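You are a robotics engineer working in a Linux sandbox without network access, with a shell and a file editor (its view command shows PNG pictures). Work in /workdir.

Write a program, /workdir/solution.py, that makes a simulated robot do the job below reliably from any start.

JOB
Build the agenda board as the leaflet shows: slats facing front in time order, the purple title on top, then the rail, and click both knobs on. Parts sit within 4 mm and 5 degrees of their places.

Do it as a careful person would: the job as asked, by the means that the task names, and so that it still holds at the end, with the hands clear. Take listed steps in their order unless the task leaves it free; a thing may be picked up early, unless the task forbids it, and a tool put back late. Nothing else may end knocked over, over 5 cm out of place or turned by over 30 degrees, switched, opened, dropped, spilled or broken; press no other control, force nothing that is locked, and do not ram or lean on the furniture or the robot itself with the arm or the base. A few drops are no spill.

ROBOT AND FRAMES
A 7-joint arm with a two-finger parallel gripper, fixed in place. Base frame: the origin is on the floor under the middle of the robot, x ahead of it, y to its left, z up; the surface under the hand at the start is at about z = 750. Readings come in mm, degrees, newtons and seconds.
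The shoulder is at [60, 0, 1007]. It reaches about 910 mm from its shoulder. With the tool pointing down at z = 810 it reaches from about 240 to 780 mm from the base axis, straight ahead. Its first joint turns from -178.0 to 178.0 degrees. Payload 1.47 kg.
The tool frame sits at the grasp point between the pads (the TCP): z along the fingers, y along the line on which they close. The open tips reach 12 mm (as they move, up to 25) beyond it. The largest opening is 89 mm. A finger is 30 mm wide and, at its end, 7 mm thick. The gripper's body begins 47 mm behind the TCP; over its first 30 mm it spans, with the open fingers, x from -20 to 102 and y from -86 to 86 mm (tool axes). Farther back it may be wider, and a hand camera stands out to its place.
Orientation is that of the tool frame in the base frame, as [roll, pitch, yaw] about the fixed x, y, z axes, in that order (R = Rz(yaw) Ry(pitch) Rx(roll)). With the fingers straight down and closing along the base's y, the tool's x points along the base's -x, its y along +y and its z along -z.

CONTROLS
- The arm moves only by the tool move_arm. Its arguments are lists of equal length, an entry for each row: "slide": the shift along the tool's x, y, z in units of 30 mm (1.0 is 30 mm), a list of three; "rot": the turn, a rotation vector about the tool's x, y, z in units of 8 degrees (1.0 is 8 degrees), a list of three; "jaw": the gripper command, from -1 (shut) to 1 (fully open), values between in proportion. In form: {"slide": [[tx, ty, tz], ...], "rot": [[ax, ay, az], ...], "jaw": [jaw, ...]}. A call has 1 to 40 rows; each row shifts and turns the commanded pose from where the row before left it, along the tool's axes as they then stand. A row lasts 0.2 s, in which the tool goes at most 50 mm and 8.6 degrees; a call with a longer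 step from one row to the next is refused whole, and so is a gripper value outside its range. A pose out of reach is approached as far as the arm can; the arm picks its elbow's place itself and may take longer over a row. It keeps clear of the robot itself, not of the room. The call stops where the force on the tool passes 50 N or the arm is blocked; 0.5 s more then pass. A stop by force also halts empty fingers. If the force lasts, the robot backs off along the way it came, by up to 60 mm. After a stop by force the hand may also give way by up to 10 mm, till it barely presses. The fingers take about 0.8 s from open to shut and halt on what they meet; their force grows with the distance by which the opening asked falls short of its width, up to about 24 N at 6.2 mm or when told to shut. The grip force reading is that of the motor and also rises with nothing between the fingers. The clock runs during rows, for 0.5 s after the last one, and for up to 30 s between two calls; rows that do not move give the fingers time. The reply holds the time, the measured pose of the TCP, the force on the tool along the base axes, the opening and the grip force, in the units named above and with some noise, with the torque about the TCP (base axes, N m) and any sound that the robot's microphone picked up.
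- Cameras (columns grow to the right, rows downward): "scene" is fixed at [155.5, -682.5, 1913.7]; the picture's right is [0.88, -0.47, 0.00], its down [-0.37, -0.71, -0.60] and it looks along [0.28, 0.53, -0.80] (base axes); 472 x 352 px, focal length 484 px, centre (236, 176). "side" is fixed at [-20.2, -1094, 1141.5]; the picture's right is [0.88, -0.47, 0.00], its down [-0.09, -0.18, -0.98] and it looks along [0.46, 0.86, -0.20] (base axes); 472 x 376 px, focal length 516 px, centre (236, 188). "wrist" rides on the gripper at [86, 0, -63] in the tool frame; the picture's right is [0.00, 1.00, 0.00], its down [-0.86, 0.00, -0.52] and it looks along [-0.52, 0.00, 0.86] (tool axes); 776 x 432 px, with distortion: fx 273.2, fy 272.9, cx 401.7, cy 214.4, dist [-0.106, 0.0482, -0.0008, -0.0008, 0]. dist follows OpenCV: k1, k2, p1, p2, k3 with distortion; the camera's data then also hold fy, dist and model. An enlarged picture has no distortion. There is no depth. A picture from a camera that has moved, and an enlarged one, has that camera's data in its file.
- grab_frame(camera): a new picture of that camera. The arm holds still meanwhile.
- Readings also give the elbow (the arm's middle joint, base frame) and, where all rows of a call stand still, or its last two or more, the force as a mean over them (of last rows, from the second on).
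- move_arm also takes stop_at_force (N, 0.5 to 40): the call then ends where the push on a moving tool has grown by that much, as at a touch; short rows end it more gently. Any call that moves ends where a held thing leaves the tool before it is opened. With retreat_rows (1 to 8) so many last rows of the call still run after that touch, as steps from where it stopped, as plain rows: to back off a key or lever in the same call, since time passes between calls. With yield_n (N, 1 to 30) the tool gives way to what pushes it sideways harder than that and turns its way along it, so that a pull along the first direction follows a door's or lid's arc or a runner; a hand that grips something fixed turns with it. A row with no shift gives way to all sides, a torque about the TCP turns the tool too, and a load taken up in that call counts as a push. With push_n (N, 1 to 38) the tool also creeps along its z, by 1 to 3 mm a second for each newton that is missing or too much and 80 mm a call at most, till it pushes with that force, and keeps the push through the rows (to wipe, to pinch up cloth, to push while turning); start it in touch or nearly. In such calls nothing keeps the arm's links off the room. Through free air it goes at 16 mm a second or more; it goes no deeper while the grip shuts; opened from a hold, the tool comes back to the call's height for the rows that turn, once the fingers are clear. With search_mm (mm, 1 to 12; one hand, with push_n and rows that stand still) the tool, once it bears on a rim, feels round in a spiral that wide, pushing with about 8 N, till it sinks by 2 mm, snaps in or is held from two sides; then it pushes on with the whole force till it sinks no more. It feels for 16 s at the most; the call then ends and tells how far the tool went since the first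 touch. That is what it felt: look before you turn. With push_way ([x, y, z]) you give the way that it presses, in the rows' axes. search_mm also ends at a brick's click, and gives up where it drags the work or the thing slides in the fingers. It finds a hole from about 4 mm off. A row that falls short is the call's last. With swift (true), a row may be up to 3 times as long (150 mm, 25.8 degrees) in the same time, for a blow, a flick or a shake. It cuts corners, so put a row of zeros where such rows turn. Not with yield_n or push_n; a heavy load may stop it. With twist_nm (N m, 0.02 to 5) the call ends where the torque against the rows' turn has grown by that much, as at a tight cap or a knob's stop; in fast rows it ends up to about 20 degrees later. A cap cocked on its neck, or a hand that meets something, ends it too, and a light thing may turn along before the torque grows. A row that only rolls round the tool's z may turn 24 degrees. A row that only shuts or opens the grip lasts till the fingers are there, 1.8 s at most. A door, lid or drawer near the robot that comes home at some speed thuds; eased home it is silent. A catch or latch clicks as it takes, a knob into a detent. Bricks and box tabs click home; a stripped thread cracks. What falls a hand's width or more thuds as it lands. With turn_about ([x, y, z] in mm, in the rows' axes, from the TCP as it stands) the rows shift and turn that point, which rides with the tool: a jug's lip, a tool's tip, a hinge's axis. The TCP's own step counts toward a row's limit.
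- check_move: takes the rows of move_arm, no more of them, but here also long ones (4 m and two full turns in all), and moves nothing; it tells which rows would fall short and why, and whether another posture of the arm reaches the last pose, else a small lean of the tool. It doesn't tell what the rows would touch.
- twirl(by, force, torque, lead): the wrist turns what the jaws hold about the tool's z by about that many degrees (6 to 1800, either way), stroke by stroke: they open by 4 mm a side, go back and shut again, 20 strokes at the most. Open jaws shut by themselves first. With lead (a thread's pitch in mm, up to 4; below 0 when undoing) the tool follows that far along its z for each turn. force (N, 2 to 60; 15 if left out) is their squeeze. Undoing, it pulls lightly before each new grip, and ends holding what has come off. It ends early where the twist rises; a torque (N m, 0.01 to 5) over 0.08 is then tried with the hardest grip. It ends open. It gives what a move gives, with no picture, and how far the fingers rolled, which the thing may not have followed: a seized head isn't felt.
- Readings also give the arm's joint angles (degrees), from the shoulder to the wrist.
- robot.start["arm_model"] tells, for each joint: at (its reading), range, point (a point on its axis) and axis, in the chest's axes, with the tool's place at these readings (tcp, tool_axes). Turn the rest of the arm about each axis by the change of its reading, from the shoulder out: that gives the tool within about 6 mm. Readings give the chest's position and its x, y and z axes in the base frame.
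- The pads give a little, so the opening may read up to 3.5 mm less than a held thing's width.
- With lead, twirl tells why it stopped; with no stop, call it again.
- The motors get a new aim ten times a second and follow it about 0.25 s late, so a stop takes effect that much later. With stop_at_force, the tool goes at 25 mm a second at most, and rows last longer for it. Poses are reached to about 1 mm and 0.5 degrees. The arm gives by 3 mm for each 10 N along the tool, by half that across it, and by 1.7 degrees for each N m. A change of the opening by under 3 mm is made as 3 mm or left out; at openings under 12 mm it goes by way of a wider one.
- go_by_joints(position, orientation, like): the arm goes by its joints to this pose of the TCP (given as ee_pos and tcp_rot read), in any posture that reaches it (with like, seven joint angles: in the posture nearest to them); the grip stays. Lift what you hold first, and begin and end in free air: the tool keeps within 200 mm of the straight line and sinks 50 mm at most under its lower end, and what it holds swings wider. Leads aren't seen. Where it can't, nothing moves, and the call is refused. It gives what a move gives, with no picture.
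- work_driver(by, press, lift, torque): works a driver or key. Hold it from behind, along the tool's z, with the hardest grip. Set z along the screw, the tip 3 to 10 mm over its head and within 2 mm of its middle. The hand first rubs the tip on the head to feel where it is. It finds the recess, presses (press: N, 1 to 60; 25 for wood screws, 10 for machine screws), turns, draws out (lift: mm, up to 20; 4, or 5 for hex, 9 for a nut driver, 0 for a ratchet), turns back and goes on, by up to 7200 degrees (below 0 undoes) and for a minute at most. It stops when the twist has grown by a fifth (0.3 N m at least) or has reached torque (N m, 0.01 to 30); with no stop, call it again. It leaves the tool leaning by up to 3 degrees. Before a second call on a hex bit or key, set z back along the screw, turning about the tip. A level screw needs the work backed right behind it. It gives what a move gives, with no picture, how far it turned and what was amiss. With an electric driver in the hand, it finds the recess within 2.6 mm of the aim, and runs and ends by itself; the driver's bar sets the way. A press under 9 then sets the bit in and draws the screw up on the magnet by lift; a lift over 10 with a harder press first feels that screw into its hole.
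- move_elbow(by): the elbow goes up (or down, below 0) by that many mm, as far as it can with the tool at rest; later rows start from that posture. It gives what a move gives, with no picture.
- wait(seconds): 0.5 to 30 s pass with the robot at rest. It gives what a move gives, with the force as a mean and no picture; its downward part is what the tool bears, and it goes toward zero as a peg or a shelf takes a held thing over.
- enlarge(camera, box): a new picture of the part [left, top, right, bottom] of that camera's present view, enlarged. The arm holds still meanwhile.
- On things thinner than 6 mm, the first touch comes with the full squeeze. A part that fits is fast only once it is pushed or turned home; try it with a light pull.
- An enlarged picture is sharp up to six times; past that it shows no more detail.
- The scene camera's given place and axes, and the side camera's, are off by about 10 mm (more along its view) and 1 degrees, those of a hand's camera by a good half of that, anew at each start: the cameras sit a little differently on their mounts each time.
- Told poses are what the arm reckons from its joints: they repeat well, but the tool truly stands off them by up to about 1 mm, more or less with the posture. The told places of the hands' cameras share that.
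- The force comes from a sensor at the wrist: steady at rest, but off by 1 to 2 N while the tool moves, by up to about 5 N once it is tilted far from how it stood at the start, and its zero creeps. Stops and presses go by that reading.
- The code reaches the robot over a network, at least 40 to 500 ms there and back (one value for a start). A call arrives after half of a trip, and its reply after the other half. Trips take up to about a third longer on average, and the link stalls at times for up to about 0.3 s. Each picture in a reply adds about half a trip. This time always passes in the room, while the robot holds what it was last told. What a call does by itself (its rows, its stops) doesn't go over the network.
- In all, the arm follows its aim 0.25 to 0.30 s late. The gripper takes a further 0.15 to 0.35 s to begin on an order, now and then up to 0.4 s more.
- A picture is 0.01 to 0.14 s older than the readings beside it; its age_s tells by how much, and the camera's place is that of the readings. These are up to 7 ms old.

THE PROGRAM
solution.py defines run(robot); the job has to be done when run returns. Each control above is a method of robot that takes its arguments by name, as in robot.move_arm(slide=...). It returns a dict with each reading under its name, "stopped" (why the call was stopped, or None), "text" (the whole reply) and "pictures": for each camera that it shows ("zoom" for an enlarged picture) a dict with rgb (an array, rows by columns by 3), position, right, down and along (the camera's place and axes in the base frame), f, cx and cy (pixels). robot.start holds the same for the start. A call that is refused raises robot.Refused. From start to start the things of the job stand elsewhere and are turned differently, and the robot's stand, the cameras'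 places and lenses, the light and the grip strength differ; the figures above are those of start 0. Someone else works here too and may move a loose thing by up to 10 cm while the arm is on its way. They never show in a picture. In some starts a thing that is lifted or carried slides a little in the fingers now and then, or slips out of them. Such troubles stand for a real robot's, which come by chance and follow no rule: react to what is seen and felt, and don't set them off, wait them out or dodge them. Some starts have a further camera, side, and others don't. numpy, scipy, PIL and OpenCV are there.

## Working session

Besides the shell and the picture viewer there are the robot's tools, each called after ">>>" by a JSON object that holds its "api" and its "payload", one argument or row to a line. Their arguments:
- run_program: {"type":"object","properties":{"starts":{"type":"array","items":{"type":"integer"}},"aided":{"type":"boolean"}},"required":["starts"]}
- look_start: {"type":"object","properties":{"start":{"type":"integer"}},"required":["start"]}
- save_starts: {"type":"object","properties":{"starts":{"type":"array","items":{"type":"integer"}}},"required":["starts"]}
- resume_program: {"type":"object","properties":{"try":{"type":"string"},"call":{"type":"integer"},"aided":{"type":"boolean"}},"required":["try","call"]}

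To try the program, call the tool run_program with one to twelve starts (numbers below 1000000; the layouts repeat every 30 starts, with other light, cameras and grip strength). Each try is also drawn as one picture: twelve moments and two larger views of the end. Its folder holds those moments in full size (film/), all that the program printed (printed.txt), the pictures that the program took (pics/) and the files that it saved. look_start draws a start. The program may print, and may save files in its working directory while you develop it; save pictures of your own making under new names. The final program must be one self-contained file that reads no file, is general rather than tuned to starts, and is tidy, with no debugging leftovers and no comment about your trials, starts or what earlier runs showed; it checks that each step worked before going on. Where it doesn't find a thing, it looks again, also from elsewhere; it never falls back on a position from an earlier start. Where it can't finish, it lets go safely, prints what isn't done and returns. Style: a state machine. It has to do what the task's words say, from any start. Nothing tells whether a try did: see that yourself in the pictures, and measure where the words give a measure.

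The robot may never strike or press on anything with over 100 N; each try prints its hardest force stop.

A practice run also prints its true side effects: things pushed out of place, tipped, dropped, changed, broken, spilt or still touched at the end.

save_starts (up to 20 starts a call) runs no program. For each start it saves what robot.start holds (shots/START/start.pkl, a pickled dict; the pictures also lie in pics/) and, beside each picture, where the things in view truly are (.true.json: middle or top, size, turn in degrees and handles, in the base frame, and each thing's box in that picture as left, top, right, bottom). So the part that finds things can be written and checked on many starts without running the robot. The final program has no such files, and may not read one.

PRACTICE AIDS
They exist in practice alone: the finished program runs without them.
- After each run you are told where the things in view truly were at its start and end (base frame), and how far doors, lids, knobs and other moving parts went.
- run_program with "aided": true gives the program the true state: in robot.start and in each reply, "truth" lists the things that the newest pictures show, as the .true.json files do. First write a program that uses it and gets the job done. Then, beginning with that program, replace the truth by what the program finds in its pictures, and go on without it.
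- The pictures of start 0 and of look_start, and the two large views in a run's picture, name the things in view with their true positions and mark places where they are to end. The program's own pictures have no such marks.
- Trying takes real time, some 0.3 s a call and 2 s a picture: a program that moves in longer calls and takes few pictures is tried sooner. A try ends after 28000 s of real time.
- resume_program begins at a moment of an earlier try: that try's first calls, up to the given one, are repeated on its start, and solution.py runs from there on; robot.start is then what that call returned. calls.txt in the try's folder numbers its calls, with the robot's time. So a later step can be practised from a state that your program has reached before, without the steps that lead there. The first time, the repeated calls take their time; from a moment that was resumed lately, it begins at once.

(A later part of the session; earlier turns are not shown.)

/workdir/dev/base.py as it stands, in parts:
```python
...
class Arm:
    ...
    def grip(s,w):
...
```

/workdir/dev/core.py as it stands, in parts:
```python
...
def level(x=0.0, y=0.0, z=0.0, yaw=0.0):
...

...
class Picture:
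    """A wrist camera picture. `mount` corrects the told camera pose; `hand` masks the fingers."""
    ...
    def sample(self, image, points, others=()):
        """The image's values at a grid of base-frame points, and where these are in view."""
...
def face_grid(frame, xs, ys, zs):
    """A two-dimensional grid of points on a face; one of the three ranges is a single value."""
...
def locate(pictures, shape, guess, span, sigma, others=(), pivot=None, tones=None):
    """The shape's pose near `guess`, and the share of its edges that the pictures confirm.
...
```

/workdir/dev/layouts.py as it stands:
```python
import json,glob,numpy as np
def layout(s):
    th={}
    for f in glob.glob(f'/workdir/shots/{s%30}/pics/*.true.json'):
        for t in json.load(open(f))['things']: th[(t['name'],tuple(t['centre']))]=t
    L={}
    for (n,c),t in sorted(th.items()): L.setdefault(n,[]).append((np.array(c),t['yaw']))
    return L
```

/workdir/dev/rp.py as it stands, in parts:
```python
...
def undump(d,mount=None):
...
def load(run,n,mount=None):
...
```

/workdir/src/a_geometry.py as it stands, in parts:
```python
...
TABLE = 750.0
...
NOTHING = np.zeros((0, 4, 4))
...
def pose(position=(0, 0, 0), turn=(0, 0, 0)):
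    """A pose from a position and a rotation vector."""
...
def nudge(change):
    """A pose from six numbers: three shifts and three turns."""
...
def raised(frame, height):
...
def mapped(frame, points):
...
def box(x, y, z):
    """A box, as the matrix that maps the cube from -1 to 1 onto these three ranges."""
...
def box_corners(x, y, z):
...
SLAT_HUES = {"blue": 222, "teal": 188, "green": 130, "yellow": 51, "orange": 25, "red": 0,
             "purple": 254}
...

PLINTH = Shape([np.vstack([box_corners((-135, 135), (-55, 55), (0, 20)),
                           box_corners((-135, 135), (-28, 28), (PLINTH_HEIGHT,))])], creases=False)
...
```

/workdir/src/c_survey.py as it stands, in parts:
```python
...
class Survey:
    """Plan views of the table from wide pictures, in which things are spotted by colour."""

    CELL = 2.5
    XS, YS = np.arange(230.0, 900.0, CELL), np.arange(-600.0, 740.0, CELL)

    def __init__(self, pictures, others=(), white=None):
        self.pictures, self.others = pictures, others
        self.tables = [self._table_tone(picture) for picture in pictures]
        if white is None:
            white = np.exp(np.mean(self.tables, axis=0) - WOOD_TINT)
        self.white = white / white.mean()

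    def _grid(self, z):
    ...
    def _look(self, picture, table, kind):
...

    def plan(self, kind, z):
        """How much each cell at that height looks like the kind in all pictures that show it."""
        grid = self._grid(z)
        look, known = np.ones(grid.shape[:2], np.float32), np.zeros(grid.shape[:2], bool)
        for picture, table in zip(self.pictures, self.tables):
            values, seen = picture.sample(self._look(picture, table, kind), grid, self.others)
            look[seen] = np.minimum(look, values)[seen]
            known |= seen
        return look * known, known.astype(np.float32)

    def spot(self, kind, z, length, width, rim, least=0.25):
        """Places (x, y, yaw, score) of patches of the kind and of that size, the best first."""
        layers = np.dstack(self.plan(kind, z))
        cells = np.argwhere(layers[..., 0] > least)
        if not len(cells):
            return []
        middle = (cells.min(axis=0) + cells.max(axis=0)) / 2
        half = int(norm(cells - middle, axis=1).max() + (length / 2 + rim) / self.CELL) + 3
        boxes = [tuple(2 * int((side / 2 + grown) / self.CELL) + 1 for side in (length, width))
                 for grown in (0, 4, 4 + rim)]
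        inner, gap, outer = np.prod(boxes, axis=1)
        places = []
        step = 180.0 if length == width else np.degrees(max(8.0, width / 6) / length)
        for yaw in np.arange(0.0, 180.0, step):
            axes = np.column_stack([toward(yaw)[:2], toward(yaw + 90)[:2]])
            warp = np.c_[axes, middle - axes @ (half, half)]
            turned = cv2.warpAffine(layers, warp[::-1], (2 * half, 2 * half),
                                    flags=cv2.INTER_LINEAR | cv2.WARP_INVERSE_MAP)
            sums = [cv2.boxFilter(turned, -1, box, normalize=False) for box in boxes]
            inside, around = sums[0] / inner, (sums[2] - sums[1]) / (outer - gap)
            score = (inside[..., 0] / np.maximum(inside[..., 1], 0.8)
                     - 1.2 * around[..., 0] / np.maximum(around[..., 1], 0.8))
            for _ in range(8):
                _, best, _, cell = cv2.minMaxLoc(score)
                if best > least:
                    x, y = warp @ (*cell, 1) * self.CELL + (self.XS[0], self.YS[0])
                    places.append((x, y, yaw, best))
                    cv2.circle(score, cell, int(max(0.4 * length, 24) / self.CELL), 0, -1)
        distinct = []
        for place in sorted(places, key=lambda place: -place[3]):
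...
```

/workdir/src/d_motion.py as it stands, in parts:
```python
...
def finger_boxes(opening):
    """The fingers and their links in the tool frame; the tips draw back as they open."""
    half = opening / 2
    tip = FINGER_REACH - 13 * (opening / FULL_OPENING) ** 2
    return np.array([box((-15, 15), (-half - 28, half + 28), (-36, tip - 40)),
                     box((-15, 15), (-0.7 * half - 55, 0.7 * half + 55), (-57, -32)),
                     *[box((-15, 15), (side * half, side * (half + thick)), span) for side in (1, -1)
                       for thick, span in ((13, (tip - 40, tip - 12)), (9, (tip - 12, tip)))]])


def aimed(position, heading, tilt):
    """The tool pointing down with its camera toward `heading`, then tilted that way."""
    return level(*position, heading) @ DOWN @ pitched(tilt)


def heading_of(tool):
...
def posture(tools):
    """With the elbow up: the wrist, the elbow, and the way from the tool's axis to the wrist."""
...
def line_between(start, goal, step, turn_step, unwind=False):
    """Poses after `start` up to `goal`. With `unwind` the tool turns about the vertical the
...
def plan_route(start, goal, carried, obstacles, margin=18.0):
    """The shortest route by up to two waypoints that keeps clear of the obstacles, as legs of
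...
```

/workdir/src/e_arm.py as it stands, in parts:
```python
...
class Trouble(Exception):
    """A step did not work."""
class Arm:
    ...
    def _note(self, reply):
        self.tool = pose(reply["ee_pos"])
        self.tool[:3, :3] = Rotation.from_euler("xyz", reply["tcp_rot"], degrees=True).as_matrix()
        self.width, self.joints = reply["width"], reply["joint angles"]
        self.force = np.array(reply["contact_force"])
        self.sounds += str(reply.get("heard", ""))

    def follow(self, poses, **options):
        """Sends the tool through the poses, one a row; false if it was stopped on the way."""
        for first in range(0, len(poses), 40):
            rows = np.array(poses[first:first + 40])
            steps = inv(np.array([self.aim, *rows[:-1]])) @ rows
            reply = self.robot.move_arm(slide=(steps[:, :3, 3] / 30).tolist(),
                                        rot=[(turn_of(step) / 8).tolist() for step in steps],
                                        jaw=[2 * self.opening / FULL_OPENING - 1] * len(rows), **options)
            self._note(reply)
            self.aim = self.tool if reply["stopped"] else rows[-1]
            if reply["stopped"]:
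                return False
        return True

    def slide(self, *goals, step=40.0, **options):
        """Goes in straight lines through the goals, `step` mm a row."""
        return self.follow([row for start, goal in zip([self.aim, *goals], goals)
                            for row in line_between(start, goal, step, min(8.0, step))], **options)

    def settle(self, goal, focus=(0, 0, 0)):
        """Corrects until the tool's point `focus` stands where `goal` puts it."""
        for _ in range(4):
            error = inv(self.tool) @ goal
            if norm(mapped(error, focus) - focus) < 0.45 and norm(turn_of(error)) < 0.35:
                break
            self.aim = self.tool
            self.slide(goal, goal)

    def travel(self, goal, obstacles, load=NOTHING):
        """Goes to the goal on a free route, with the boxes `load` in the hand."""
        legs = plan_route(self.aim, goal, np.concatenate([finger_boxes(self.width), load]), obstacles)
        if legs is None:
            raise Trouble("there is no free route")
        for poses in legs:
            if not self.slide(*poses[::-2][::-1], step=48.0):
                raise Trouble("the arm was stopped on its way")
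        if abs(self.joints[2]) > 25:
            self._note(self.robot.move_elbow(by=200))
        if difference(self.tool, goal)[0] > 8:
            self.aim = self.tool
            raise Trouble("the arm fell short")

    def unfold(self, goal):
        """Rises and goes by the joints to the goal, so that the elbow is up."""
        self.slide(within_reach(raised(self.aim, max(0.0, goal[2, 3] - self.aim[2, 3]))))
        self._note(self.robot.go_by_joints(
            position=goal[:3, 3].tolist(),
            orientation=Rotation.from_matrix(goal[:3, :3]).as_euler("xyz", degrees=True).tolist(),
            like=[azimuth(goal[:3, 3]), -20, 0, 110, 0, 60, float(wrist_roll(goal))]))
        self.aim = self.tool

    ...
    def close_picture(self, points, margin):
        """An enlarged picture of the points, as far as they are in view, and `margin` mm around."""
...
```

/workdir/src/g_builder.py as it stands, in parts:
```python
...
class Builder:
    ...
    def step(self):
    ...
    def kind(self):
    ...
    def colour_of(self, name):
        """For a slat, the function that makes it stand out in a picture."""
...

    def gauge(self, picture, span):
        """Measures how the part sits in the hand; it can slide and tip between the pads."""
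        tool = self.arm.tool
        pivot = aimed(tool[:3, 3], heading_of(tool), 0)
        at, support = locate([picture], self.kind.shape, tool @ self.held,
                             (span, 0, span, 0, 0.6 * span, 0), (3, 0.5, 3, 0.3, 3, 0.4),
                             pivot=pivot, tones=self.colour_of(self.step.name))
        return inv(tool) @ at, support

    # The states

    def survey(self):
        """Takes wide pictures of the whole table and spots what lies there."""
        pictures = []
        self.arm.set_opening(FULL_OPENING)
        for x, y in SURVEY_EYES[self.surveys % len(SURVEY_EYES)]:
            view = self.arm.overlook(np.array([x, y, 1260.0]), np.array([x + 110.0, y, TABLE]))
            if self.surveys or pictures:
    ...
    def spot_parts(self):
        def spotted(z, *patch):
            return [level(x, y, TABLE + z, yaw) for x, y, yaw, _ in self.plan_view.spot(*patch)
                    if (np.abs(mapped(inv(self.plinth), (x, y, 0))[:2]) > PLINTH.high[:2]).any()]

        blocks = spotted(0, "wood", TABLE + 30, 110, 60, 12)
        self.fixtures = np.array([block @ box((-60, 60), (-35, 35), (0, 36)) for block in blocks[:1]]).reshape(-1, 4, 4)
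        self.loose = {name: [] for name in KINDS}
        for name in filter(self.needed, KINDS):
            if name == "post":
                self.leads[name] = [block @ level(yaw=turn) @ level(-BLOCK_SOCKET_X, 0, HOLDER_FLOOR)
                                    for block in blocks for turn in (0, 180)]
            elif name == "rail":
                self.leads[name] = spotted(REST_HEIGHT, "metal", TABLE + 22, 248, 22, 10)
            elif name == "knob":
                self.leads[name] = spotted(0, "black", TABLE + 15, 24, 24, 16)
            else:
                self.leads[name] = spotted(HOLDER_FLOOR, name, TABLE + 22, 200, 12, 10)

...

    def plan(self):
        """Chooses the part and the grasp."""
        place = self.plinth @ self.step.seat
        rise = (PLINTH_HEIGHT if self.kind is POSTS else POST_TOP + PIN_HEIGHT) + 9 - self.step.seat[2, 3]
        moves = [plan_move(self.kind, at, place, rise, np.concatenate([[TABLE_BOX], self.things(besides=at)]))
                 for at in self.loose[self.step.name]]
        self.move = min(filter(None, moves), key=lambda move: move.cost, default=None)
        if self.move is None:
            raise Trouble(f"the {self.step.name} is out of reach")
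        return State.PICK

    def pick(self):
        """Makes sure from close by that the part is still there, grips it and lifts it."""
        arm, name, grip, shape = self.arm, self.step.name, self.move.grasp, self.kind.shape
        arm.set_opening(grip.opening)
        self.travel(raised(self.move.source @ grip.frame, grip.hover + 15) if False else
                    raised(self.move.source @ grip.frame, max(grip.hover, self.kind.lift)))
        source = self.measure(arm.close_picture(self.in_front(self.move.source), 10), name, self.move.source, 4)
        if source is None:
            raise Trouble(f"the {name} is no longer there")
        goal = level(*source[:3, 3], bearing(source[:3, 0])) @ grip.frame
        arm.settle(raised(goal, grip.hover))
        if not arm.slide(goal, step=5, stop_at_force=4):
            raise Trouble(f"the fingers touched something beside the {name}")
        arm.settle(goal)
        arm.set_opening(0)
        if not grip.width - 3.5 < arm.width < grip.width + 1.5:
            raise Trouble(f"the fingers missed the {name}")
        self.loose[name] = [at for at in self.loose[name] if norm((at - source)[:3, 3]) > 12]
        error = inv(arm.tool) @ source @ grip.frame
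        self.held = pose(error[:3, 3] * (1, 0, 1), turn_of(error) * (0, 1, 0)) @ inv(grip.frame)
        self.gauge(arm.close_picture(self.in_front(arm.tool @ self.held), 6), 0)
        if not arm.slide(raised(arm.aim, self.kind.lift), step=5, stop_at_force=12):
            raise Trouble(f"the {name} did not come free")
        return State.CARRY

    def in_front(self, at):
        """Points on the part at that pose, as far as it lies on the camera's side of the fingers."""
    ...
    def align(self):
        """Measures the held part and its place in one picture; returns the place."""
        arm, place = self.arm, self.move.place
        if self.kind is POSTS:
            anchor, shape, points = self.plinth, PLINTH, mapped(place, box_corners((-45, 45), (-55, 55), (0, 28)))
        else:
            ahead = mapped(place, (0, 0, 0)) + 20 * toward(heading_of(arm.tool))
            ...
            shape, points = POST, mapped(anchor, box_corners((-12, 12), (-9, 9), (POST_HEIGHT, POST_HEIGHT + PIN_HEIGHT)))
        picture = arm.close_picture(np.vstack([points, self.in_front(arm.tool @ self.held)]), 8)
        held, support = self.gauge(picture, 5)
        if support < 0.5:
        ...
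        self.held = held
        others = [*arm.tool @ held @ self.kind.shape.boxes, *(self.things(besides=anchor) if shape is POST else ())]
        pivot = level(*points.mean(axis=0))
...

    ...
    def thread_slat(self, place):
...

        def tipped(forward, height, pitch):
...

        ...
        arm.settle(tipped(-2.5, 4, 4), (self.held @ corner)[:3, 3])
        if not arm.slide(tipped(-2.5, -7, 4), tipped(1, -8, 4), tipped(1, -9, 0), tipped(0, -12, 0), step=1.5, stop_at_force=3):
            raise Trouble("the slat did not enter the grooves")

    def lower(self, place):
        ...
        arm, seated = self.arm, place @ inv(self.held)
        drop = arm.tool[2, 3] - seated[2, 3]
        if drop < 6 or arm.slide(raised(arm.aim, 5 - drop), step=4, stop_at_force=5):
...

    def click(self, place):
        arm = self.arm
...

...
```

View /workdir/tmp/a.png

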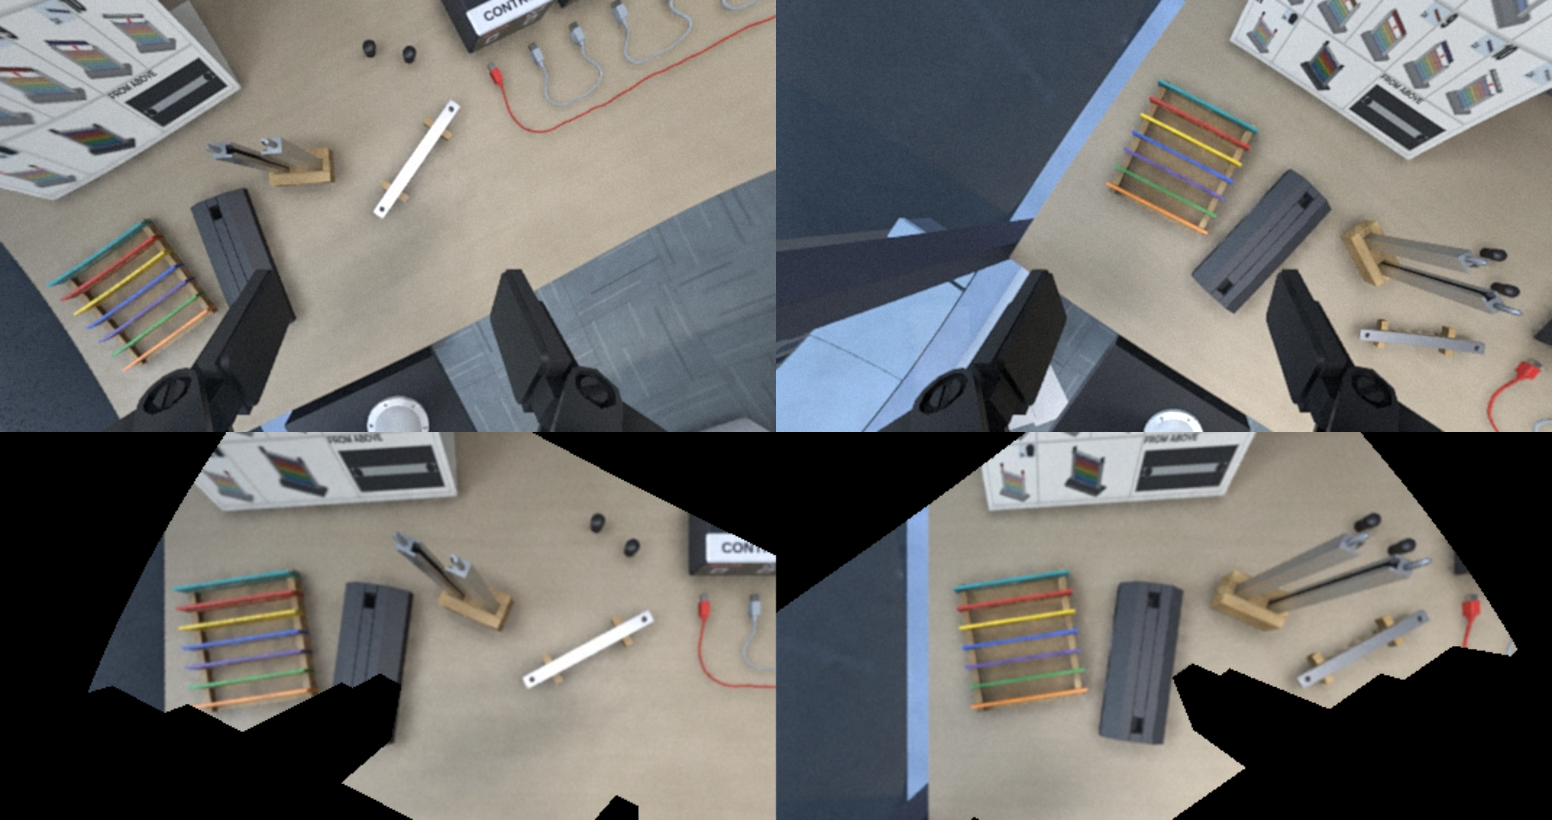

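```bash
cd /workdir; python3 - <<'E'
def sub(f,a,b,cnt=1):
    s=open(f).read(); assert a in s,(f,a); open(f,'w').write(s.replace(a,b))
def cut(f,a,b,new):
    s=open(f).read(); i=s.index(a); j=s.index(b,i) if b else len(s); open(f,'w').write(s[:i]+new+s[j:])
sub('src/a_geometry.py','(-55, 55), (0, 20)),','(-55, 55), (2.7, 20)),')
# survey
f='src/c_survey.py'
sub(f,"CELL = 2.5","CELL = 2.5")
cut(f,"    def plan(self","        cells = np.argwhere",'''    def plan(self, kind, z):
        """How much each cell at that height looks like the kind, and whether it was seen. A slat
        counts in any picture, all else only where every picture that shows the cell agrees."""
        if (kind, z) not in self.plans:
            views = [picture.sample(self._look(picture, table, kind), self._grid(z), self.others)
                     for picture, table in zip(self.pictures, self.tables)]
            looks, seen = map(np.array, zip(*views))
            known = seen.any(axis=0)
            look = (looks * seen).max(axis=0) if kind in SLAT_HUES else np.where(seen, looks, 1).min(axis=0)
            self.plans[kind, z] = np.float32(look * known), np.float32(known)
        return self.plans[kind, z]

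    def spot(self, kind, z, length, width, rim, least=0.2):
        """Places (x, y, yaw, score) of patches of the kind and of that size with a free rim,
        the best first."""
        look, known = self.plan(kind, z)
        layers = np.dstack([look, known, look if kind in SLAT_HUES else self.plan("any", z)[0]])
''')
sub(f,"        self.pictures, self.others = pictures, others\n","        self.pictures, self.others, self.plans = pictures, others, {}\n")
sub(f,"cells = np.argwhere(layers[..., 0] > least)","cells = np.argwhere(look > least)")
sub(f,"max(8.0, width / 6) / length","max(9.0, width / 4) / length")
sub(f,"- 1.2 * around[..., 0] / np.maximum(around[..., 1], 0.8))","- 0.8 * around[..., 2] / np.maximum(around[..., 1], 0.8))")
sub(f,"np.arange(230.0, 900.0, CELL), np.arange(-600.0, 740.0, CELL)","np.arange(240.0, 900.0, CELL), np.arange(-580.0, 700.0, CELL)")
f='src/d_motion.py'
cut(f,"    return np.array([box((-15, 15), (-half - 28","def aimed",'''    sections = [((half, half + 9), (tip - 12, tip)), ((half, half + 13), (tip - 40, tip - 12)),
                ((0.6 * half + 4, half + 28), (-36, tip - 40)), ((8, 0.7 * half + 55), (-57, -32))]
    return np.array([box((-15, 15), side * np.array(ys), zs) for ys, zs in sections for side in (1, -1)])


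''')
f='src/e_arm.py'
sub(f,'''            self.aim = self.tool if reply["stopped"] else rows[-1]
            if reply["stopped"]:
                return False
        return True
''','''            if reply["stopped"]:
                way = np.vstack([line_between(start, goal, 0.25, 0.25)
                                 for start, goal in zip([self.aim, *rows], rows)])
                marks = np.array([(0, 0, 0, 1), (100, 0, 0, 1), (0, 100, 0, 1)]).T
                self.aim = way[norm((way - self.tool) @ marks, axis=(1, 2)).argmin()]
                return False
            self.aim = rows[-1]
        return True
''')
cut(f,"    def settle(","    def unfold",'''    def settle(self, goal, focus=(0, 0, 0)):
        """Shifts the aim until the tool's point `focus` stands where `goal` puts it. The arm
        turns in steps of half a degree, so only shifts can do that."""
        for gain in (1.0, 0.6):
            error = mapped(goal, focus) - mapped(self.tool, focus)
            if norm(error) < 0.85:
                break
            self.follow([pose(gain * error) @ self.aim] * 2)

    def travel(self, goal, obstacles, load=NOTHING):
        """Goes to the goal on a free route, with the boxes `load` in the hand."""
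        legs = plan_route(self.aim, goal, np.concatenate([finger_boxes(self.width), load]), obstacles)
        if legs is None:
            raise Trouble("there is no free route")
        for poses in legs:
            if not self.slide(*poses[::-2][::-1], step=48.0):
                raise Trouble("the arm was stopped on its way")
        if norm(self.elbow - posture(goal)[1]) > 90:
            self._note(self.robot.move_elbow(by=200))
        error = (self.tool - goal)[:3, 3]
        self.aim = pose(error * (1.0 if norm(error) > 3 else 0.3)) @ self.aim
        if norm(error) > 8:
            raise Trouble("the arm fell short")

''')
sub(f,"        self.aim = self.tool\n\n    def set_opening","        self.aim = goal\n\n    def set_opening")
sub(f,'''self.width, self.joints = reply["width"], reply["joint angles"]''','''self.width, self.elbow = reply["width"], np.array(reply["elbow"])''')
f='src/g_builder.py'
sub(f,"name, TABLE + 22, 200, 12, 10)","name, TABLE + 27, 200, 6, 10)")
cut(f,"    def gauge(","    # The states",'''    def gauge(self, pictures):
        """Measures how the part sits in the hand, where it can slide and tip between the pads."""
        tool, shape = self.arm.tool, self.kind.shape
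        pivot = aimed(tool[:3, 3], heading_of(tool), 0)
        best = self.held, 0.0
        for span in (0, 6):
            at, support = locate(pictures, shape, tool @ self.held, (span, 1.2, span, 0, span, 0),
                                 (2, 1, 2, 0.2, 2, 0.3), pivot=pivot, tones=self.colour_of(self.step.name))
            if support > best[1] + 0.08:
                best = inv(tool) @ at, support
            if support > 0.8:
                break
        if best[1] < 0.45:
            raise Trouble(f"the {self.step.name} doesn't show in the hand")
        self.held = best[0]

''')
cut(f,"        self.travel(raised(self.move.source @ grip.frame, grip.hover + 15)","        source = self.measure",'''        self.travel(raised(self.move.source @ grip.frame, max(grip.hover, self.kind.lift)))
''')
sub(f,'''        arm.settle(raised(goal, grip.hover))
        if not arm.slide(goal, step=5, stop_at_force=4):
            raise Trouble(f"the fingers touched something beside the {name}")
        arm.settle(goal)
''','''        if not arm.slide(raised(goal, grip.hover - 2), goal, step=5, stop_at_force=4):
            raise Trouble(f"the fingers touched something beside the {name}")
''')
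sub(f,"        self.gauge(arm.close_picture(self.in_front(arm.tool @ self.held), 6), 0)\n","")
cut(f,"        picture = arm.close_picture(np.vstack([points","        others = [*arm.tool",'''        carried = self.in_front(arm.tool @ self.held)
        reach = norm(carried - arm.tool[:3, 3], axis=1)
        picture = arm.close_picture(np.vstack([points, carried[reach > reach.max() - 18]]), 5)
        self.gauge([picture, arm.close_picture(carried, 5)] if reach.max() > 60 else [picture])
        held = self.held
''')
sub(f,"box_corners((-45, 45), (-55, 55), (0, 28))","box_corners((-25, 25), (-25, 25), (28,))")
cut(f,"        drop = arm.tool[2, 3] - seated[2, 3]","    def click",'''        for force in (5, 9):
            arm.slide(raised(arm.aim, seated[2, 3] - arm.tool[2, 3] - 2), step=5, stop_at_force=force)
            if arm.tool[2, 3] - seated[2, 3] < 2.5:
                return
        raise Trouble(f"the {self.step.name} stopped short of its place")

''')
cut(f,'''        if not arm.slide(tipped(-2.5, -7, 4)''','''            raise Trouble("the slat did not''','''        offset = arm.aim @ inv(tipped(-2.5, 4, 4))
        way = [tipped(-2.5, -7, 4), tipped(1, -8, 4), tipped(1, -9, 0), tipped(0, -12, 0)]
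        if not arm.slide(*offset @ way, step=2, stop_at_force=3.5):
''')
E
dev/build.sh core; cd dev; cat > t6.py <<'E'
from rp import *
m=nudge(np.array([4.3,0.3,-4.2,-.15,.47,-.05]))
P=[undump(d,m) for d in pickle.load(open('../runs/009_start0/survey1.pkl','rb'))]
sv=Survey(P)
for a in [('dark',772,270,110,14),('wood',780,110,60,12),('metal',772,248,22,10),('black',765,24,24,16)]+[(c,777,200,6,10) for c in SLAT_HUES]:
    t=time.time(); r=sv.spot(*a); print(a[0],' '.join(f'({x:.0f},{y:.0f},{w:.0f};{s:.2f})' for x, y, w, s in r), f'{time.time()-t:.1f}s')
E
python3 t6.py
```

```text
dark (295,614,88;0.62) (501,105,169;0.62) (574,641,0;0.53) (463,665,175;0.42) (675,556,134;0.34) (609,106,6;0.27) (865,-12,105;0.23) (272,499,82;0.22) 4.0s
wood (604,-82,70;0.46) (586,-124,63;0.28) (596,283,102;0.25) (610,-39,47;0.23) 1.8s
metal (886,282,91;0.70) (492,147,173;0.68) (891,146,94;0.65) (788,254,89;0.61) (523,-276,119;0.58) (795,355,81;0.53) (892,40,96;0.50) (311,486,0;0.46) 6.3s
black (671,-466,0;0.69) (864,9,0;0.68) (859,84,0;0.66) (816,96,0;0.66) (821,-6,0;0.65) (749,-469,0;0.63) (861,36,0;0.59) (819,21,0;0.58) 0.7s
blue (540,318,98;0.41) (528,399,98;0.23) (551,236,98;0.22) 1.2s
teal (639,332,98;0.73) (628,413,98;0.45) (653,253,98;0.43) 1.4s
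green (472,305,98;0.32) (460,387,98;0.22) 0.6s
yellow (572,316,98;0.89) (584,234,98;0.52) (561,397,98;0.52) 1.4s
orange (442,289,98;0.58) (431,371,98;0.41) (603,311,98;0.31) (454,207,98;0.30) (615,230,98;0.22) 0.8s
red (606,326,98;0.84) (595,408,98;0.50) (618,245,98;0.47) (558,-450,168;0.27) (638,-467,168;0.20) 2.2s
purple  0.4s
```

```bash
cd /workdir; cat > dev/t7.py <<'E'
from rp import *
from layouts import layout
# table-relative hue/sat of slats in start pictures (wrist), and tones of other things
out={}
for s in range(40):
    d=pickle.load(open(f'../shots/{s}/start.pkl','rb')); L=layout(s)
    T=np.eye(4); T[:3,:3]=Rotation.from_euler('xyz',d['tcp_rot'],degrees=True).as_matrix(); T[:3,3]=d['ee_pos']
    pic=Picture(d['pictures']['wrist'],np.eye(4),list(T@finger_boxes(89))); sv=Survey([pic]); w=np.exp(sv.tables[0])-8
    c,y=L['blue slat'][0]; g=face_grid(level(c[0],c[1],0,y),np.arange(-80,80,2.),np.arange(-135,135,1.),[772])
    rgb,seen=pic.sample(pic.rgb,g)
    if seen.mean()<.9: continue
    prof=np.array([np.median(rgb[seen[:,j],j],axis=0) if seen[:,j].any() else w for j in range(270)]).astype(np.float32)/w.astype(np.float32)
    hsv=cv2.cvtColor(prof[None],cv2.COLOR_RGB2HSV)[0]
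    chroma=hsv[:,1]; off=max(range(0,62),key=lambda o:sum(chroma[o+34*k] for k in range(7)))
    print(s,w.round(),' '.join(f'{hsv[off+34*k,0]:3.0f}/{hsv[off+34*k,1]:.2f}/{hsv[off+34*k,2]:.1f}' for k in range(7)))
E
cd dev; python3 t7.py
```

```text
0 [149. 142. 129.]  28/0.69/1.0 131/0.48/0.6 245/0.51/0.8 226/0.68/0.9  54/0.73/0.9   3/0.66/0.8 193/0.67/0.7
4 [174. 174. 159.]  32/0.57/1.3 139/0.51/1.0 243/0.50/0.9 226/0.69/0.9  53/0.78/0.8   6/0.70/0.6 191/0.63/0.5
5 [178. 163. 142.]  28/0.54/1.1 133/0.43/0.8 244/0.47/0.9 227/0.61/0.9  52/0.71/0.7   6/0.63/0.6 189/0.53/0.5
6 [143. 130. 111.]  23/0.34/1.2 153/0.41/1.1 239/0.46/1.2 227/0.65/1.0  51/0.76/0.7   8/0.64/0.7 188/0.45/0.5
7 [126. 119. 100.]  25/0.49/1.2 140/0.40/0.8 244/0.39/0.7 229/0.54/0.8  51/0.74/0.7   6/0.59/0.7 191/0.45/0.5
9 [121. 120. 106.]  28/0.69/1.0 131/0.50/0.7 243/0.52/0.8 226/0.72/1.1  54/0.69/1.1   1/0.63/1.0 195/0.68/1.0
12 [134. 124. 106.]  17/0.29/1.7 164/0.36/1.4 238/0.42/1.3 227/0.61/1.1  51/0.69/0.9   7/0.61/0.8 191/0.50/0.6
14 [111. 101.  83.]  21/0.40/1.5 147/0.39/1.1 241/0.42/1.0 228/0.58/1.0  54/0.68/0.9   5/0.66/0.8 194/0.64/0.7
15 [150. 131. 107.]  28/0.66/0.9 103/0.27/0.7 248/0.32/0.7 230/0.53/0.9  50/0.62/0.9   4/0.57/0.9 195/0.55/0.8
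16 [137. 134. 116.]  29/0.60/1.4 143/0.54/1.0 242/0.54/0.9 227/0.73/0.9  54/0.81/0.8   6/0.70/0.6 192/0.67/0.6
18 [128. 114.  94.]  26/0.60/1.0 107/0.37/0.6 250/0.37/0.6 230/0.53/0.8  51/0.73/0.8   7/0.63/0.8 191/0.54/0.7
20 [177. 163. 144.]  30/0.69/1.2 136/0.56/0.7 245/0.54/0.7 226/0.74/0.8  54/0.81/0.7   3/0.69/0.7 193/0.77/0.6
21 [177. 163. 140.]  29/0.64/0.9 121/0.36/0.6 243/0.44/0.7 228/0.62/0.8  54/0.70/0.8   2/0.62/0.7 193/0.67/0.7
22 [162. 154. 125.]  27/0.53/1.4 145/0.51/1.1 242/0.52/1.2 226/0.71/1.2  54/0.75/1.0   4/0.67/0.8 193/0.68/0.7
24 [200. 181. 147.]  26/0.50/1.2 145/0.47/0.9 243/0.48/1.0 226/0.66/1.0  55/0.68/0.8   5/0.65/0.7 193/0.62/0.6
25 [139. 128. 103.]  27/0.58/1.3 137/0.51/0.8 244/0.53/0.8 227/0.71/0.9  54/0.83/0.7   7/0.69/0.7 190/0.63/0.5
26 [150. 141. 122.]  25/0.58/0.9 112/0.34/0.5 247/0.32/0.6 230/0.53/0.7  51/0.70/0.7   5/0.60/0.7 191/0.55/0.6
27 [147. 138. 120.]  26/0.70/0.9 122/0.46/0.6 247/0.48/0.6 227/0.64/0.8  51/0.75/0.8   6/0.67/0.7 191/0.65/0.6
29 [166. 156. 141.]  28/0.72/0.6 124/0.43/0.5 245/0.49/0.6 225/0.69/0.9  56/0.63/1.0   1/0.59/0.9 194/0.57/1.0
30 [150. 142. 123.]  28/0.73/1.0 125/0.45/0.6 246/0.43/0.6 227/0.62/0.7  52/0.80/0.7   6/0.65/0.6 191/0.63/0.5
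31 [146. 143. 131.]  28/0.75/0.9 124/0.46/0.5 245/0.46/0.6 227/0.66/0.8  52/0.74/0.7   5/0.67/0.7 193/0.63/0.6
32 [155. 141. 114.]  30/0.70/1.2 129/0.53/0.7 246/0.52/0.7 227/0.71/0.8  53/0.82/0.8   6/0.72/0.7 192/0.67/0.6
34 [163. 167. 163.]  29/0.64/1.2 136/0.52/0.8 242/0.51/0.8 225/0.70/0.8  54/0.77/0.7   5/0.66/0.6 192/0.67/0.6
36 [170. 153. 129.]  28/0.63/1.0 135/0.48/0.7 245/0.50/0.8 227/0.67/0.9  54/0.73/0.9   4/0.67/0.7 193/0.66/0.7
37 [163. 145. 121.]  29/0.68/0.7 105/0.51/0.5 249/0.42/0.6 227/0.63/0.9  54/0.56/0.9   0/0.55/0.9 193/0.61/0.8
39 [145. 132. 116.]  27/0.65/1.0 127/0.44/0.6 247/0.43/0.6 227/0.61/0.8  53/0.73/0.7   5/0.65/0.7 192/0.61/0.6
```

```bash
cd /workdir; ls; wc -l src/*.py dev/*; cat dev/build.sh; cat src/a_geometry.py
```

```text
dev
pics
runs
shots
solution.py
src
start0
tmp
   239 src/a_geometry.py
   233 src/b_vision.py
   115 src/c_survey.py
   154 src/d_motion.py
   116 src/e_arm.py
    79 src/f_grasps.py
   369 src/g_builder.py
    54 dev/base.py
     3 dev/build.sh
     8 dev/cams.py
  1305 dev/core.py
     8 dev/layouts.py
    23 dev/m1.py
    35 dev/m2.py
    84 dev/meas.py
     8 dev/mont.py
    29 dev/reach.py
    18 dev/rp.py
    13 dev/summ.py
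    16 dev/t1.py
    18 dev/t2.py
    23 dev/t3.py
     7 dev/t4.py
    13 dev/t5.py
     6 dev/t6.py
    15 dev/t7.py
     7 dev/tile.py
    79 dev/wrap.py
    12 dev/x1.py
  3089 total
#!/bin/bash
cd /workdir; cat src/*.py > dev/core.py
if [ "$1" = final ]; then cp dev/core.py solution.py; elif [ "$1" != core ]; then cat dev/core.py dev/wrap.py ${1:+dev/$1.py} > solution.py; fi
"""Builds the agenda board: two posts, seven slats, the top rail and two knobs.

Everything is found with the wrist camera: roughly by colour and outline in a plan view of
the table, then exactly by fitting the part's edges in an enlarged picture. A state machine
takes each part through FIND, PICK, CARRY, INSERT and CHECK, and goes back to FIND when a
step did not work. Lengths are mm, angles degrees, poses 4x4 matrices in the base frame.
"""
import enum
import functools
import itertools
from dataclasses import dataclass

import cv2
import numpy as np
from numpy.linalg import inv, norm
from scipy.ndimage import map_coordinates
from scipy.spatial import ConvexHull
from scipy.spatial.transform import Rotation

TABLE = 750.0
UP = np.array([0.0, 0.0, 1.0])
NOTHING = np.zeros((0, 4, 4))


# ------------------------------------------------------------------------------ geometry

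def pose(position=(0, 0, 0), turn=(0, 0, 0)):
    """A pose from a position and a rotation vector."""
    result = np.eye(4)
    result[:3, :3] = Rotation.from_rotvec(turn, degrees=True).as_matrix()
    result[:3, 3] = position
    return result


def level(x=0.0, y=0.0, z=0.0, yaw=0.0):
    return pose((x, y, z), (0, 0, yaw))


def pitched(angle):
    return pose(turn=(0, angle, 0))


def rolled(angle):
    return pose(turn=(angle, 0, 0))


def nudge(change):
    """A pose from six numbers: three shifts and three turns."""
    return pose(change[:3], change[3:6])


def raised(frame, height):
    return level(z=height) @ frame


def mapped(frame, points):
    return np.asarray(points, float) @ frame[:3, :3].T + frame[:3, 3]


def turn_of(frame):
    return Rotation.from_matrix(frame[:3, :3]).as_rotvec(degrees=True)


def bearing(vector):
    return np.degrees(np.arctan2(vector[1], vector[0]))


def toward(angle):
    return np.array([np.cos(np.radians(angle)), np.sin(np.radians(angle)), 0.0])


def wrapped(angle):
    return (angle + 180.0) % 360.0 - 180.0


def difference(first, second):
    """Distance and angle between two poses."""
    step = inv(first) @ second
    return norm(step[:3, 3]), norm(turn_of(step))


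def unit(vectors):
    return vectors / (norm(vectors, axis=-1, keepdims=True) + 1e-12)


def across(vectors, axes):
    """Unit vectors along the part of `vectors` that is square to the unit vectors `axes`."""
    return unit(vectors - (vectors * axes).sum(axis=-1, keepdims=True) * axes)


def box(x, y, z):
    """A box, as the matrix that maps the cube from -1 to 1 onto these three ranges."""
    ranges = np.array([x, y, z], float)
    result = np.diag([*np.ptp(ranges, axis=1) / 2, 1.0])
    result[:3, 3] = ranges.mean(axis=1)
    return result


def gaps(moving, fixed, ample=25.0):
    """For each row of moving boxes, its least gap to the fixed ones; `ample` at the most."""
    extents = (np.abs(moving[..., None, :3, :3]).sum(axis=-1) + np.abs(fixed[:, :3, :3]).sum(axis=-1))
    near = (np.abs(moving[..., None, :3, 3] - fixed[:, :3, 3]) < extents + ample).all(axis=-1)
    rows, columns, partners = np.nonzero(near)
    first, second = moving[rows, columns, :3], fixed[partners, :3]
    edges = np.concatenate([first[..., :3], second[..., :3]], axis=-1)
    sides = unit(edges.transpose(0, 2, 1))
    crossed = np.cross(sides[:, :3, None], sides[:, None, 3:]).reshape(-1, 9, 3)
    axes = unit(np.concatenate([sides, crossed + 1e-6 * sides[:, :1]], axis=1))
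    apart = np.abs(axes @ (first - second)[..., 3:])[..., 0] - np.abs(axes @ edges).sum(axis=-1)
    least = np.full(len(moving), ample)
    np.minimum.at(least, rows, apart.max(axis=1, initial=-np.inf))
    return least


def behind(boxes, eye, points):
    """Which points are in or behind one of the boxes, as seen from the eye."""
    hidden = np.zeros(len(points), bool)
    for back in map(inv, boxes):
        start, rays = mapped(back, eye)[:, None], back[:3, :3] @ (points - eye).T + 1e-12
        low, high = (-1 - start) / rays, (1 - start) / rays
        enters = np.maximum(np.minimum(low, high).max(axis=0), 0)
        hidden |= enters < np.minimum(np.maximum(low, high).min(axis=0), 1)
    return hidden


def box_corners(x, y, z):
    return np.array(list(itertools.product(x, y, z)), float)


def lathe_corners(profile, x=0.0, facets=24):
    return np.array([radius * toward(angle) + (x, 0, z) for radius, z in profile
                     for angle in np.arange(facets) * 360.0 / facets])


class Solid:
    """A convex body: its face planes and its edges, each with the normals on both sides."""

    def __init__(self, corners):
        hull = ConvexHull(corners)
        self.corners = corners
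        self.planes = np.unique(hull.equations.round(6), axis=0)
        normals = hull.equations[:, :3]
        self.edges = [(*corners[np.delete(hull.simplices[face], k)], normals[face], normals[other])
                      for face, others in enumerate(hull.neighbors)
                      for k, other in enumerate(others)
                      if other > face and normals[face] @ normals[other] < 0.9999]

    def heights(self, points):
        return points @ self.planes[:, :3].T + self.planes[:, 3]

    def hides(self, eye, points):
        """Which points lie behind the body, as seen from the eye."""
        near, far = self.heights(eye) + 0.1, self.heights(points) + 0.1
        crossing = near / np.where(near == far, 1e-9, near - far)
        enters = np.where((near > 0) & (far <= 0), crossing, 0.0).max(axis=1)
        leaves = np.where((near <= 0) & (far > 0), crossing, 1.0).min(axis=1)
        return (enters < leaves) & ~((near > 0) & (far > 0)).any(axis=1)


class Shape:
    """Convex bodies joined to one part, with sample points along the edges that may show."""

    def __init__(self, bodies, lines=(), spacing=4.0, creases=True):
        self.solids = [Solid(corners) for corners in bodies]
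        self.corners = np.vstack(bodies)
        self.low, self.high = self.corners.min(axis=0), self.corners.max(axis=0)
        self.middle = (self.low + self.high) / 2
        self.boxes = np.array([box(*zip(body.min(axis=0), body.max(axis=0))) for body in bodies])
        self.creases = creases
        groups = [self._sample(lines, spacing)] if lines else []
        for solid in self.solids:
            samples = self._sample(solid.edges, spacing)
            for other in self.solids:
                if other is not solid:
                    samples = samples[other.heights(samples[:, 0]).max(axis=1) > 0.05]
            groups.append(samples)
        self.points, self.tangents, self.left, self.right = np.vstack(groups).transpose(1, 0, 2)

    @staticmethod
    def _sample(edges, spacing):
        samples = []
        for start, end, left, right in edges:
            length = norm(end - start)
            count = max(1, int(length / spacing), min(8, int(length / 0.8)) if length > 4 else 0)
            for share in (np.arange(count) + 1) / (count + 1):
                samples.append([start + share * (end - start), (end - start) / length, left, right])
        return np.array(samples)

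    def showing(self, eye):
        """Which samples lie on the outline or on a clearly seen crease."""
        rays = eye - self.points
        rays /= norm(rays, axis=1, keepdims=True)
        left, right = (rays * self.left).sum(axis=1), (rays * self.right).sum(axis=1)
        shown = (left > 0) != (right > 0)
        if self.creases:
            sharp = (self.left * self.right).sum(axis=1) < 0.5
            shown |= sharp & (np.minimum(left, right) > 0.15)
        for solid in self.solids:
            shown[shown] &= ~solid.hides(eye, self.points[shown])
        return shown


# ------------------------------------------------------------------------------- the kit
# Each part has its origin in the middle of its underside, x along it and its front at -y.

PLINTH_HEIGHT = 36.0
SOCKET_X, SOCKET_FLOOR = 106.0, 7.5
POST_HEIGHT, PIN_HEIGHT, PIN_X = 198.0, 18.0, -4.0
POST_TOP = SOCKET_FLOOR + POST_HEIGHT
HOLE_X = SOCKET_X - PIN_X
SLAT_HEIGHT, RAIL_HEIGHT, KNOB_HEIGHT = 24.0, 8.0, 26.0
BLOCK_SOCKET_X, HOLDER_FLOOR, REST_HEIGHT = 30.0, 6.0, 14.0

# The slats from the bottom up, as the leaflet shows them, with their hues.
SLAT_HUES = {"blue": 222, "teal": 188, "green": 130, "yellow": 51, "orange": 25, "red": 0,
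             "purple": 254}


def groove_lip(side):
    section = [(2.9, 0), (9, 0), (9, POST_HEIGHT), (5.9, POST_HEIGHT), (2.9, POST_HEIGHT - 6)]
    return np.array([(x, side * y, z) for x in (5, 12) for y, z in section], float)


def hole_rim(x, radius, z):
    ring = lathe_corners([(radius, z)], x)
    return [(start, end, UP, -UP) for start, end in zip(ring, np.roll(ring, 1, axis=0))]


PLINTH = Shape([np.vstack([box_corners((-135, 135), (-55, 55), (2.7, 20)),
                           box_corners((-135, 135), (-28, 28), (PLINTH_HEIGHT,))])], creases=False)
BLOCK = Shape([box_corners((-55, 55), (-30, 30), (0, 36))])
POST = Shape([box_corners((-12, 5), (-9, 9), (0, POST_HEIGHT)), groove_lip(1), groove_lip(-1),
              lathe_corners([(4, POST_HEIGHT), (4, POST_HEIGHT + 13),
                             (2, POST_HEIGHT + PIN_HEIGHT)], PIN_X, 12)], spacing=5.0)
SLAT = Shape([box_corners((-100, 100), (-2.5, 2.5), (0, SLAT_HEIGHT))])
RAIL = Shape([box_corners((-124, 124), (-11, 11), (0, RAIL_HEIGHT))],
             hole_rim(HOLE_X, 5.2, RAIL_HEIGHT) + hole_rim(-HOLE_X, 5.2, RAIL_HEIGHT))
KNOB = Shape([lathe_corners([(11, 0), (11, 14)]),
              lathe_corners([(11, 13), (12.5, 16), (12.5, 21), (7, KNOB_HEIGHT)])], creases=False)
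```

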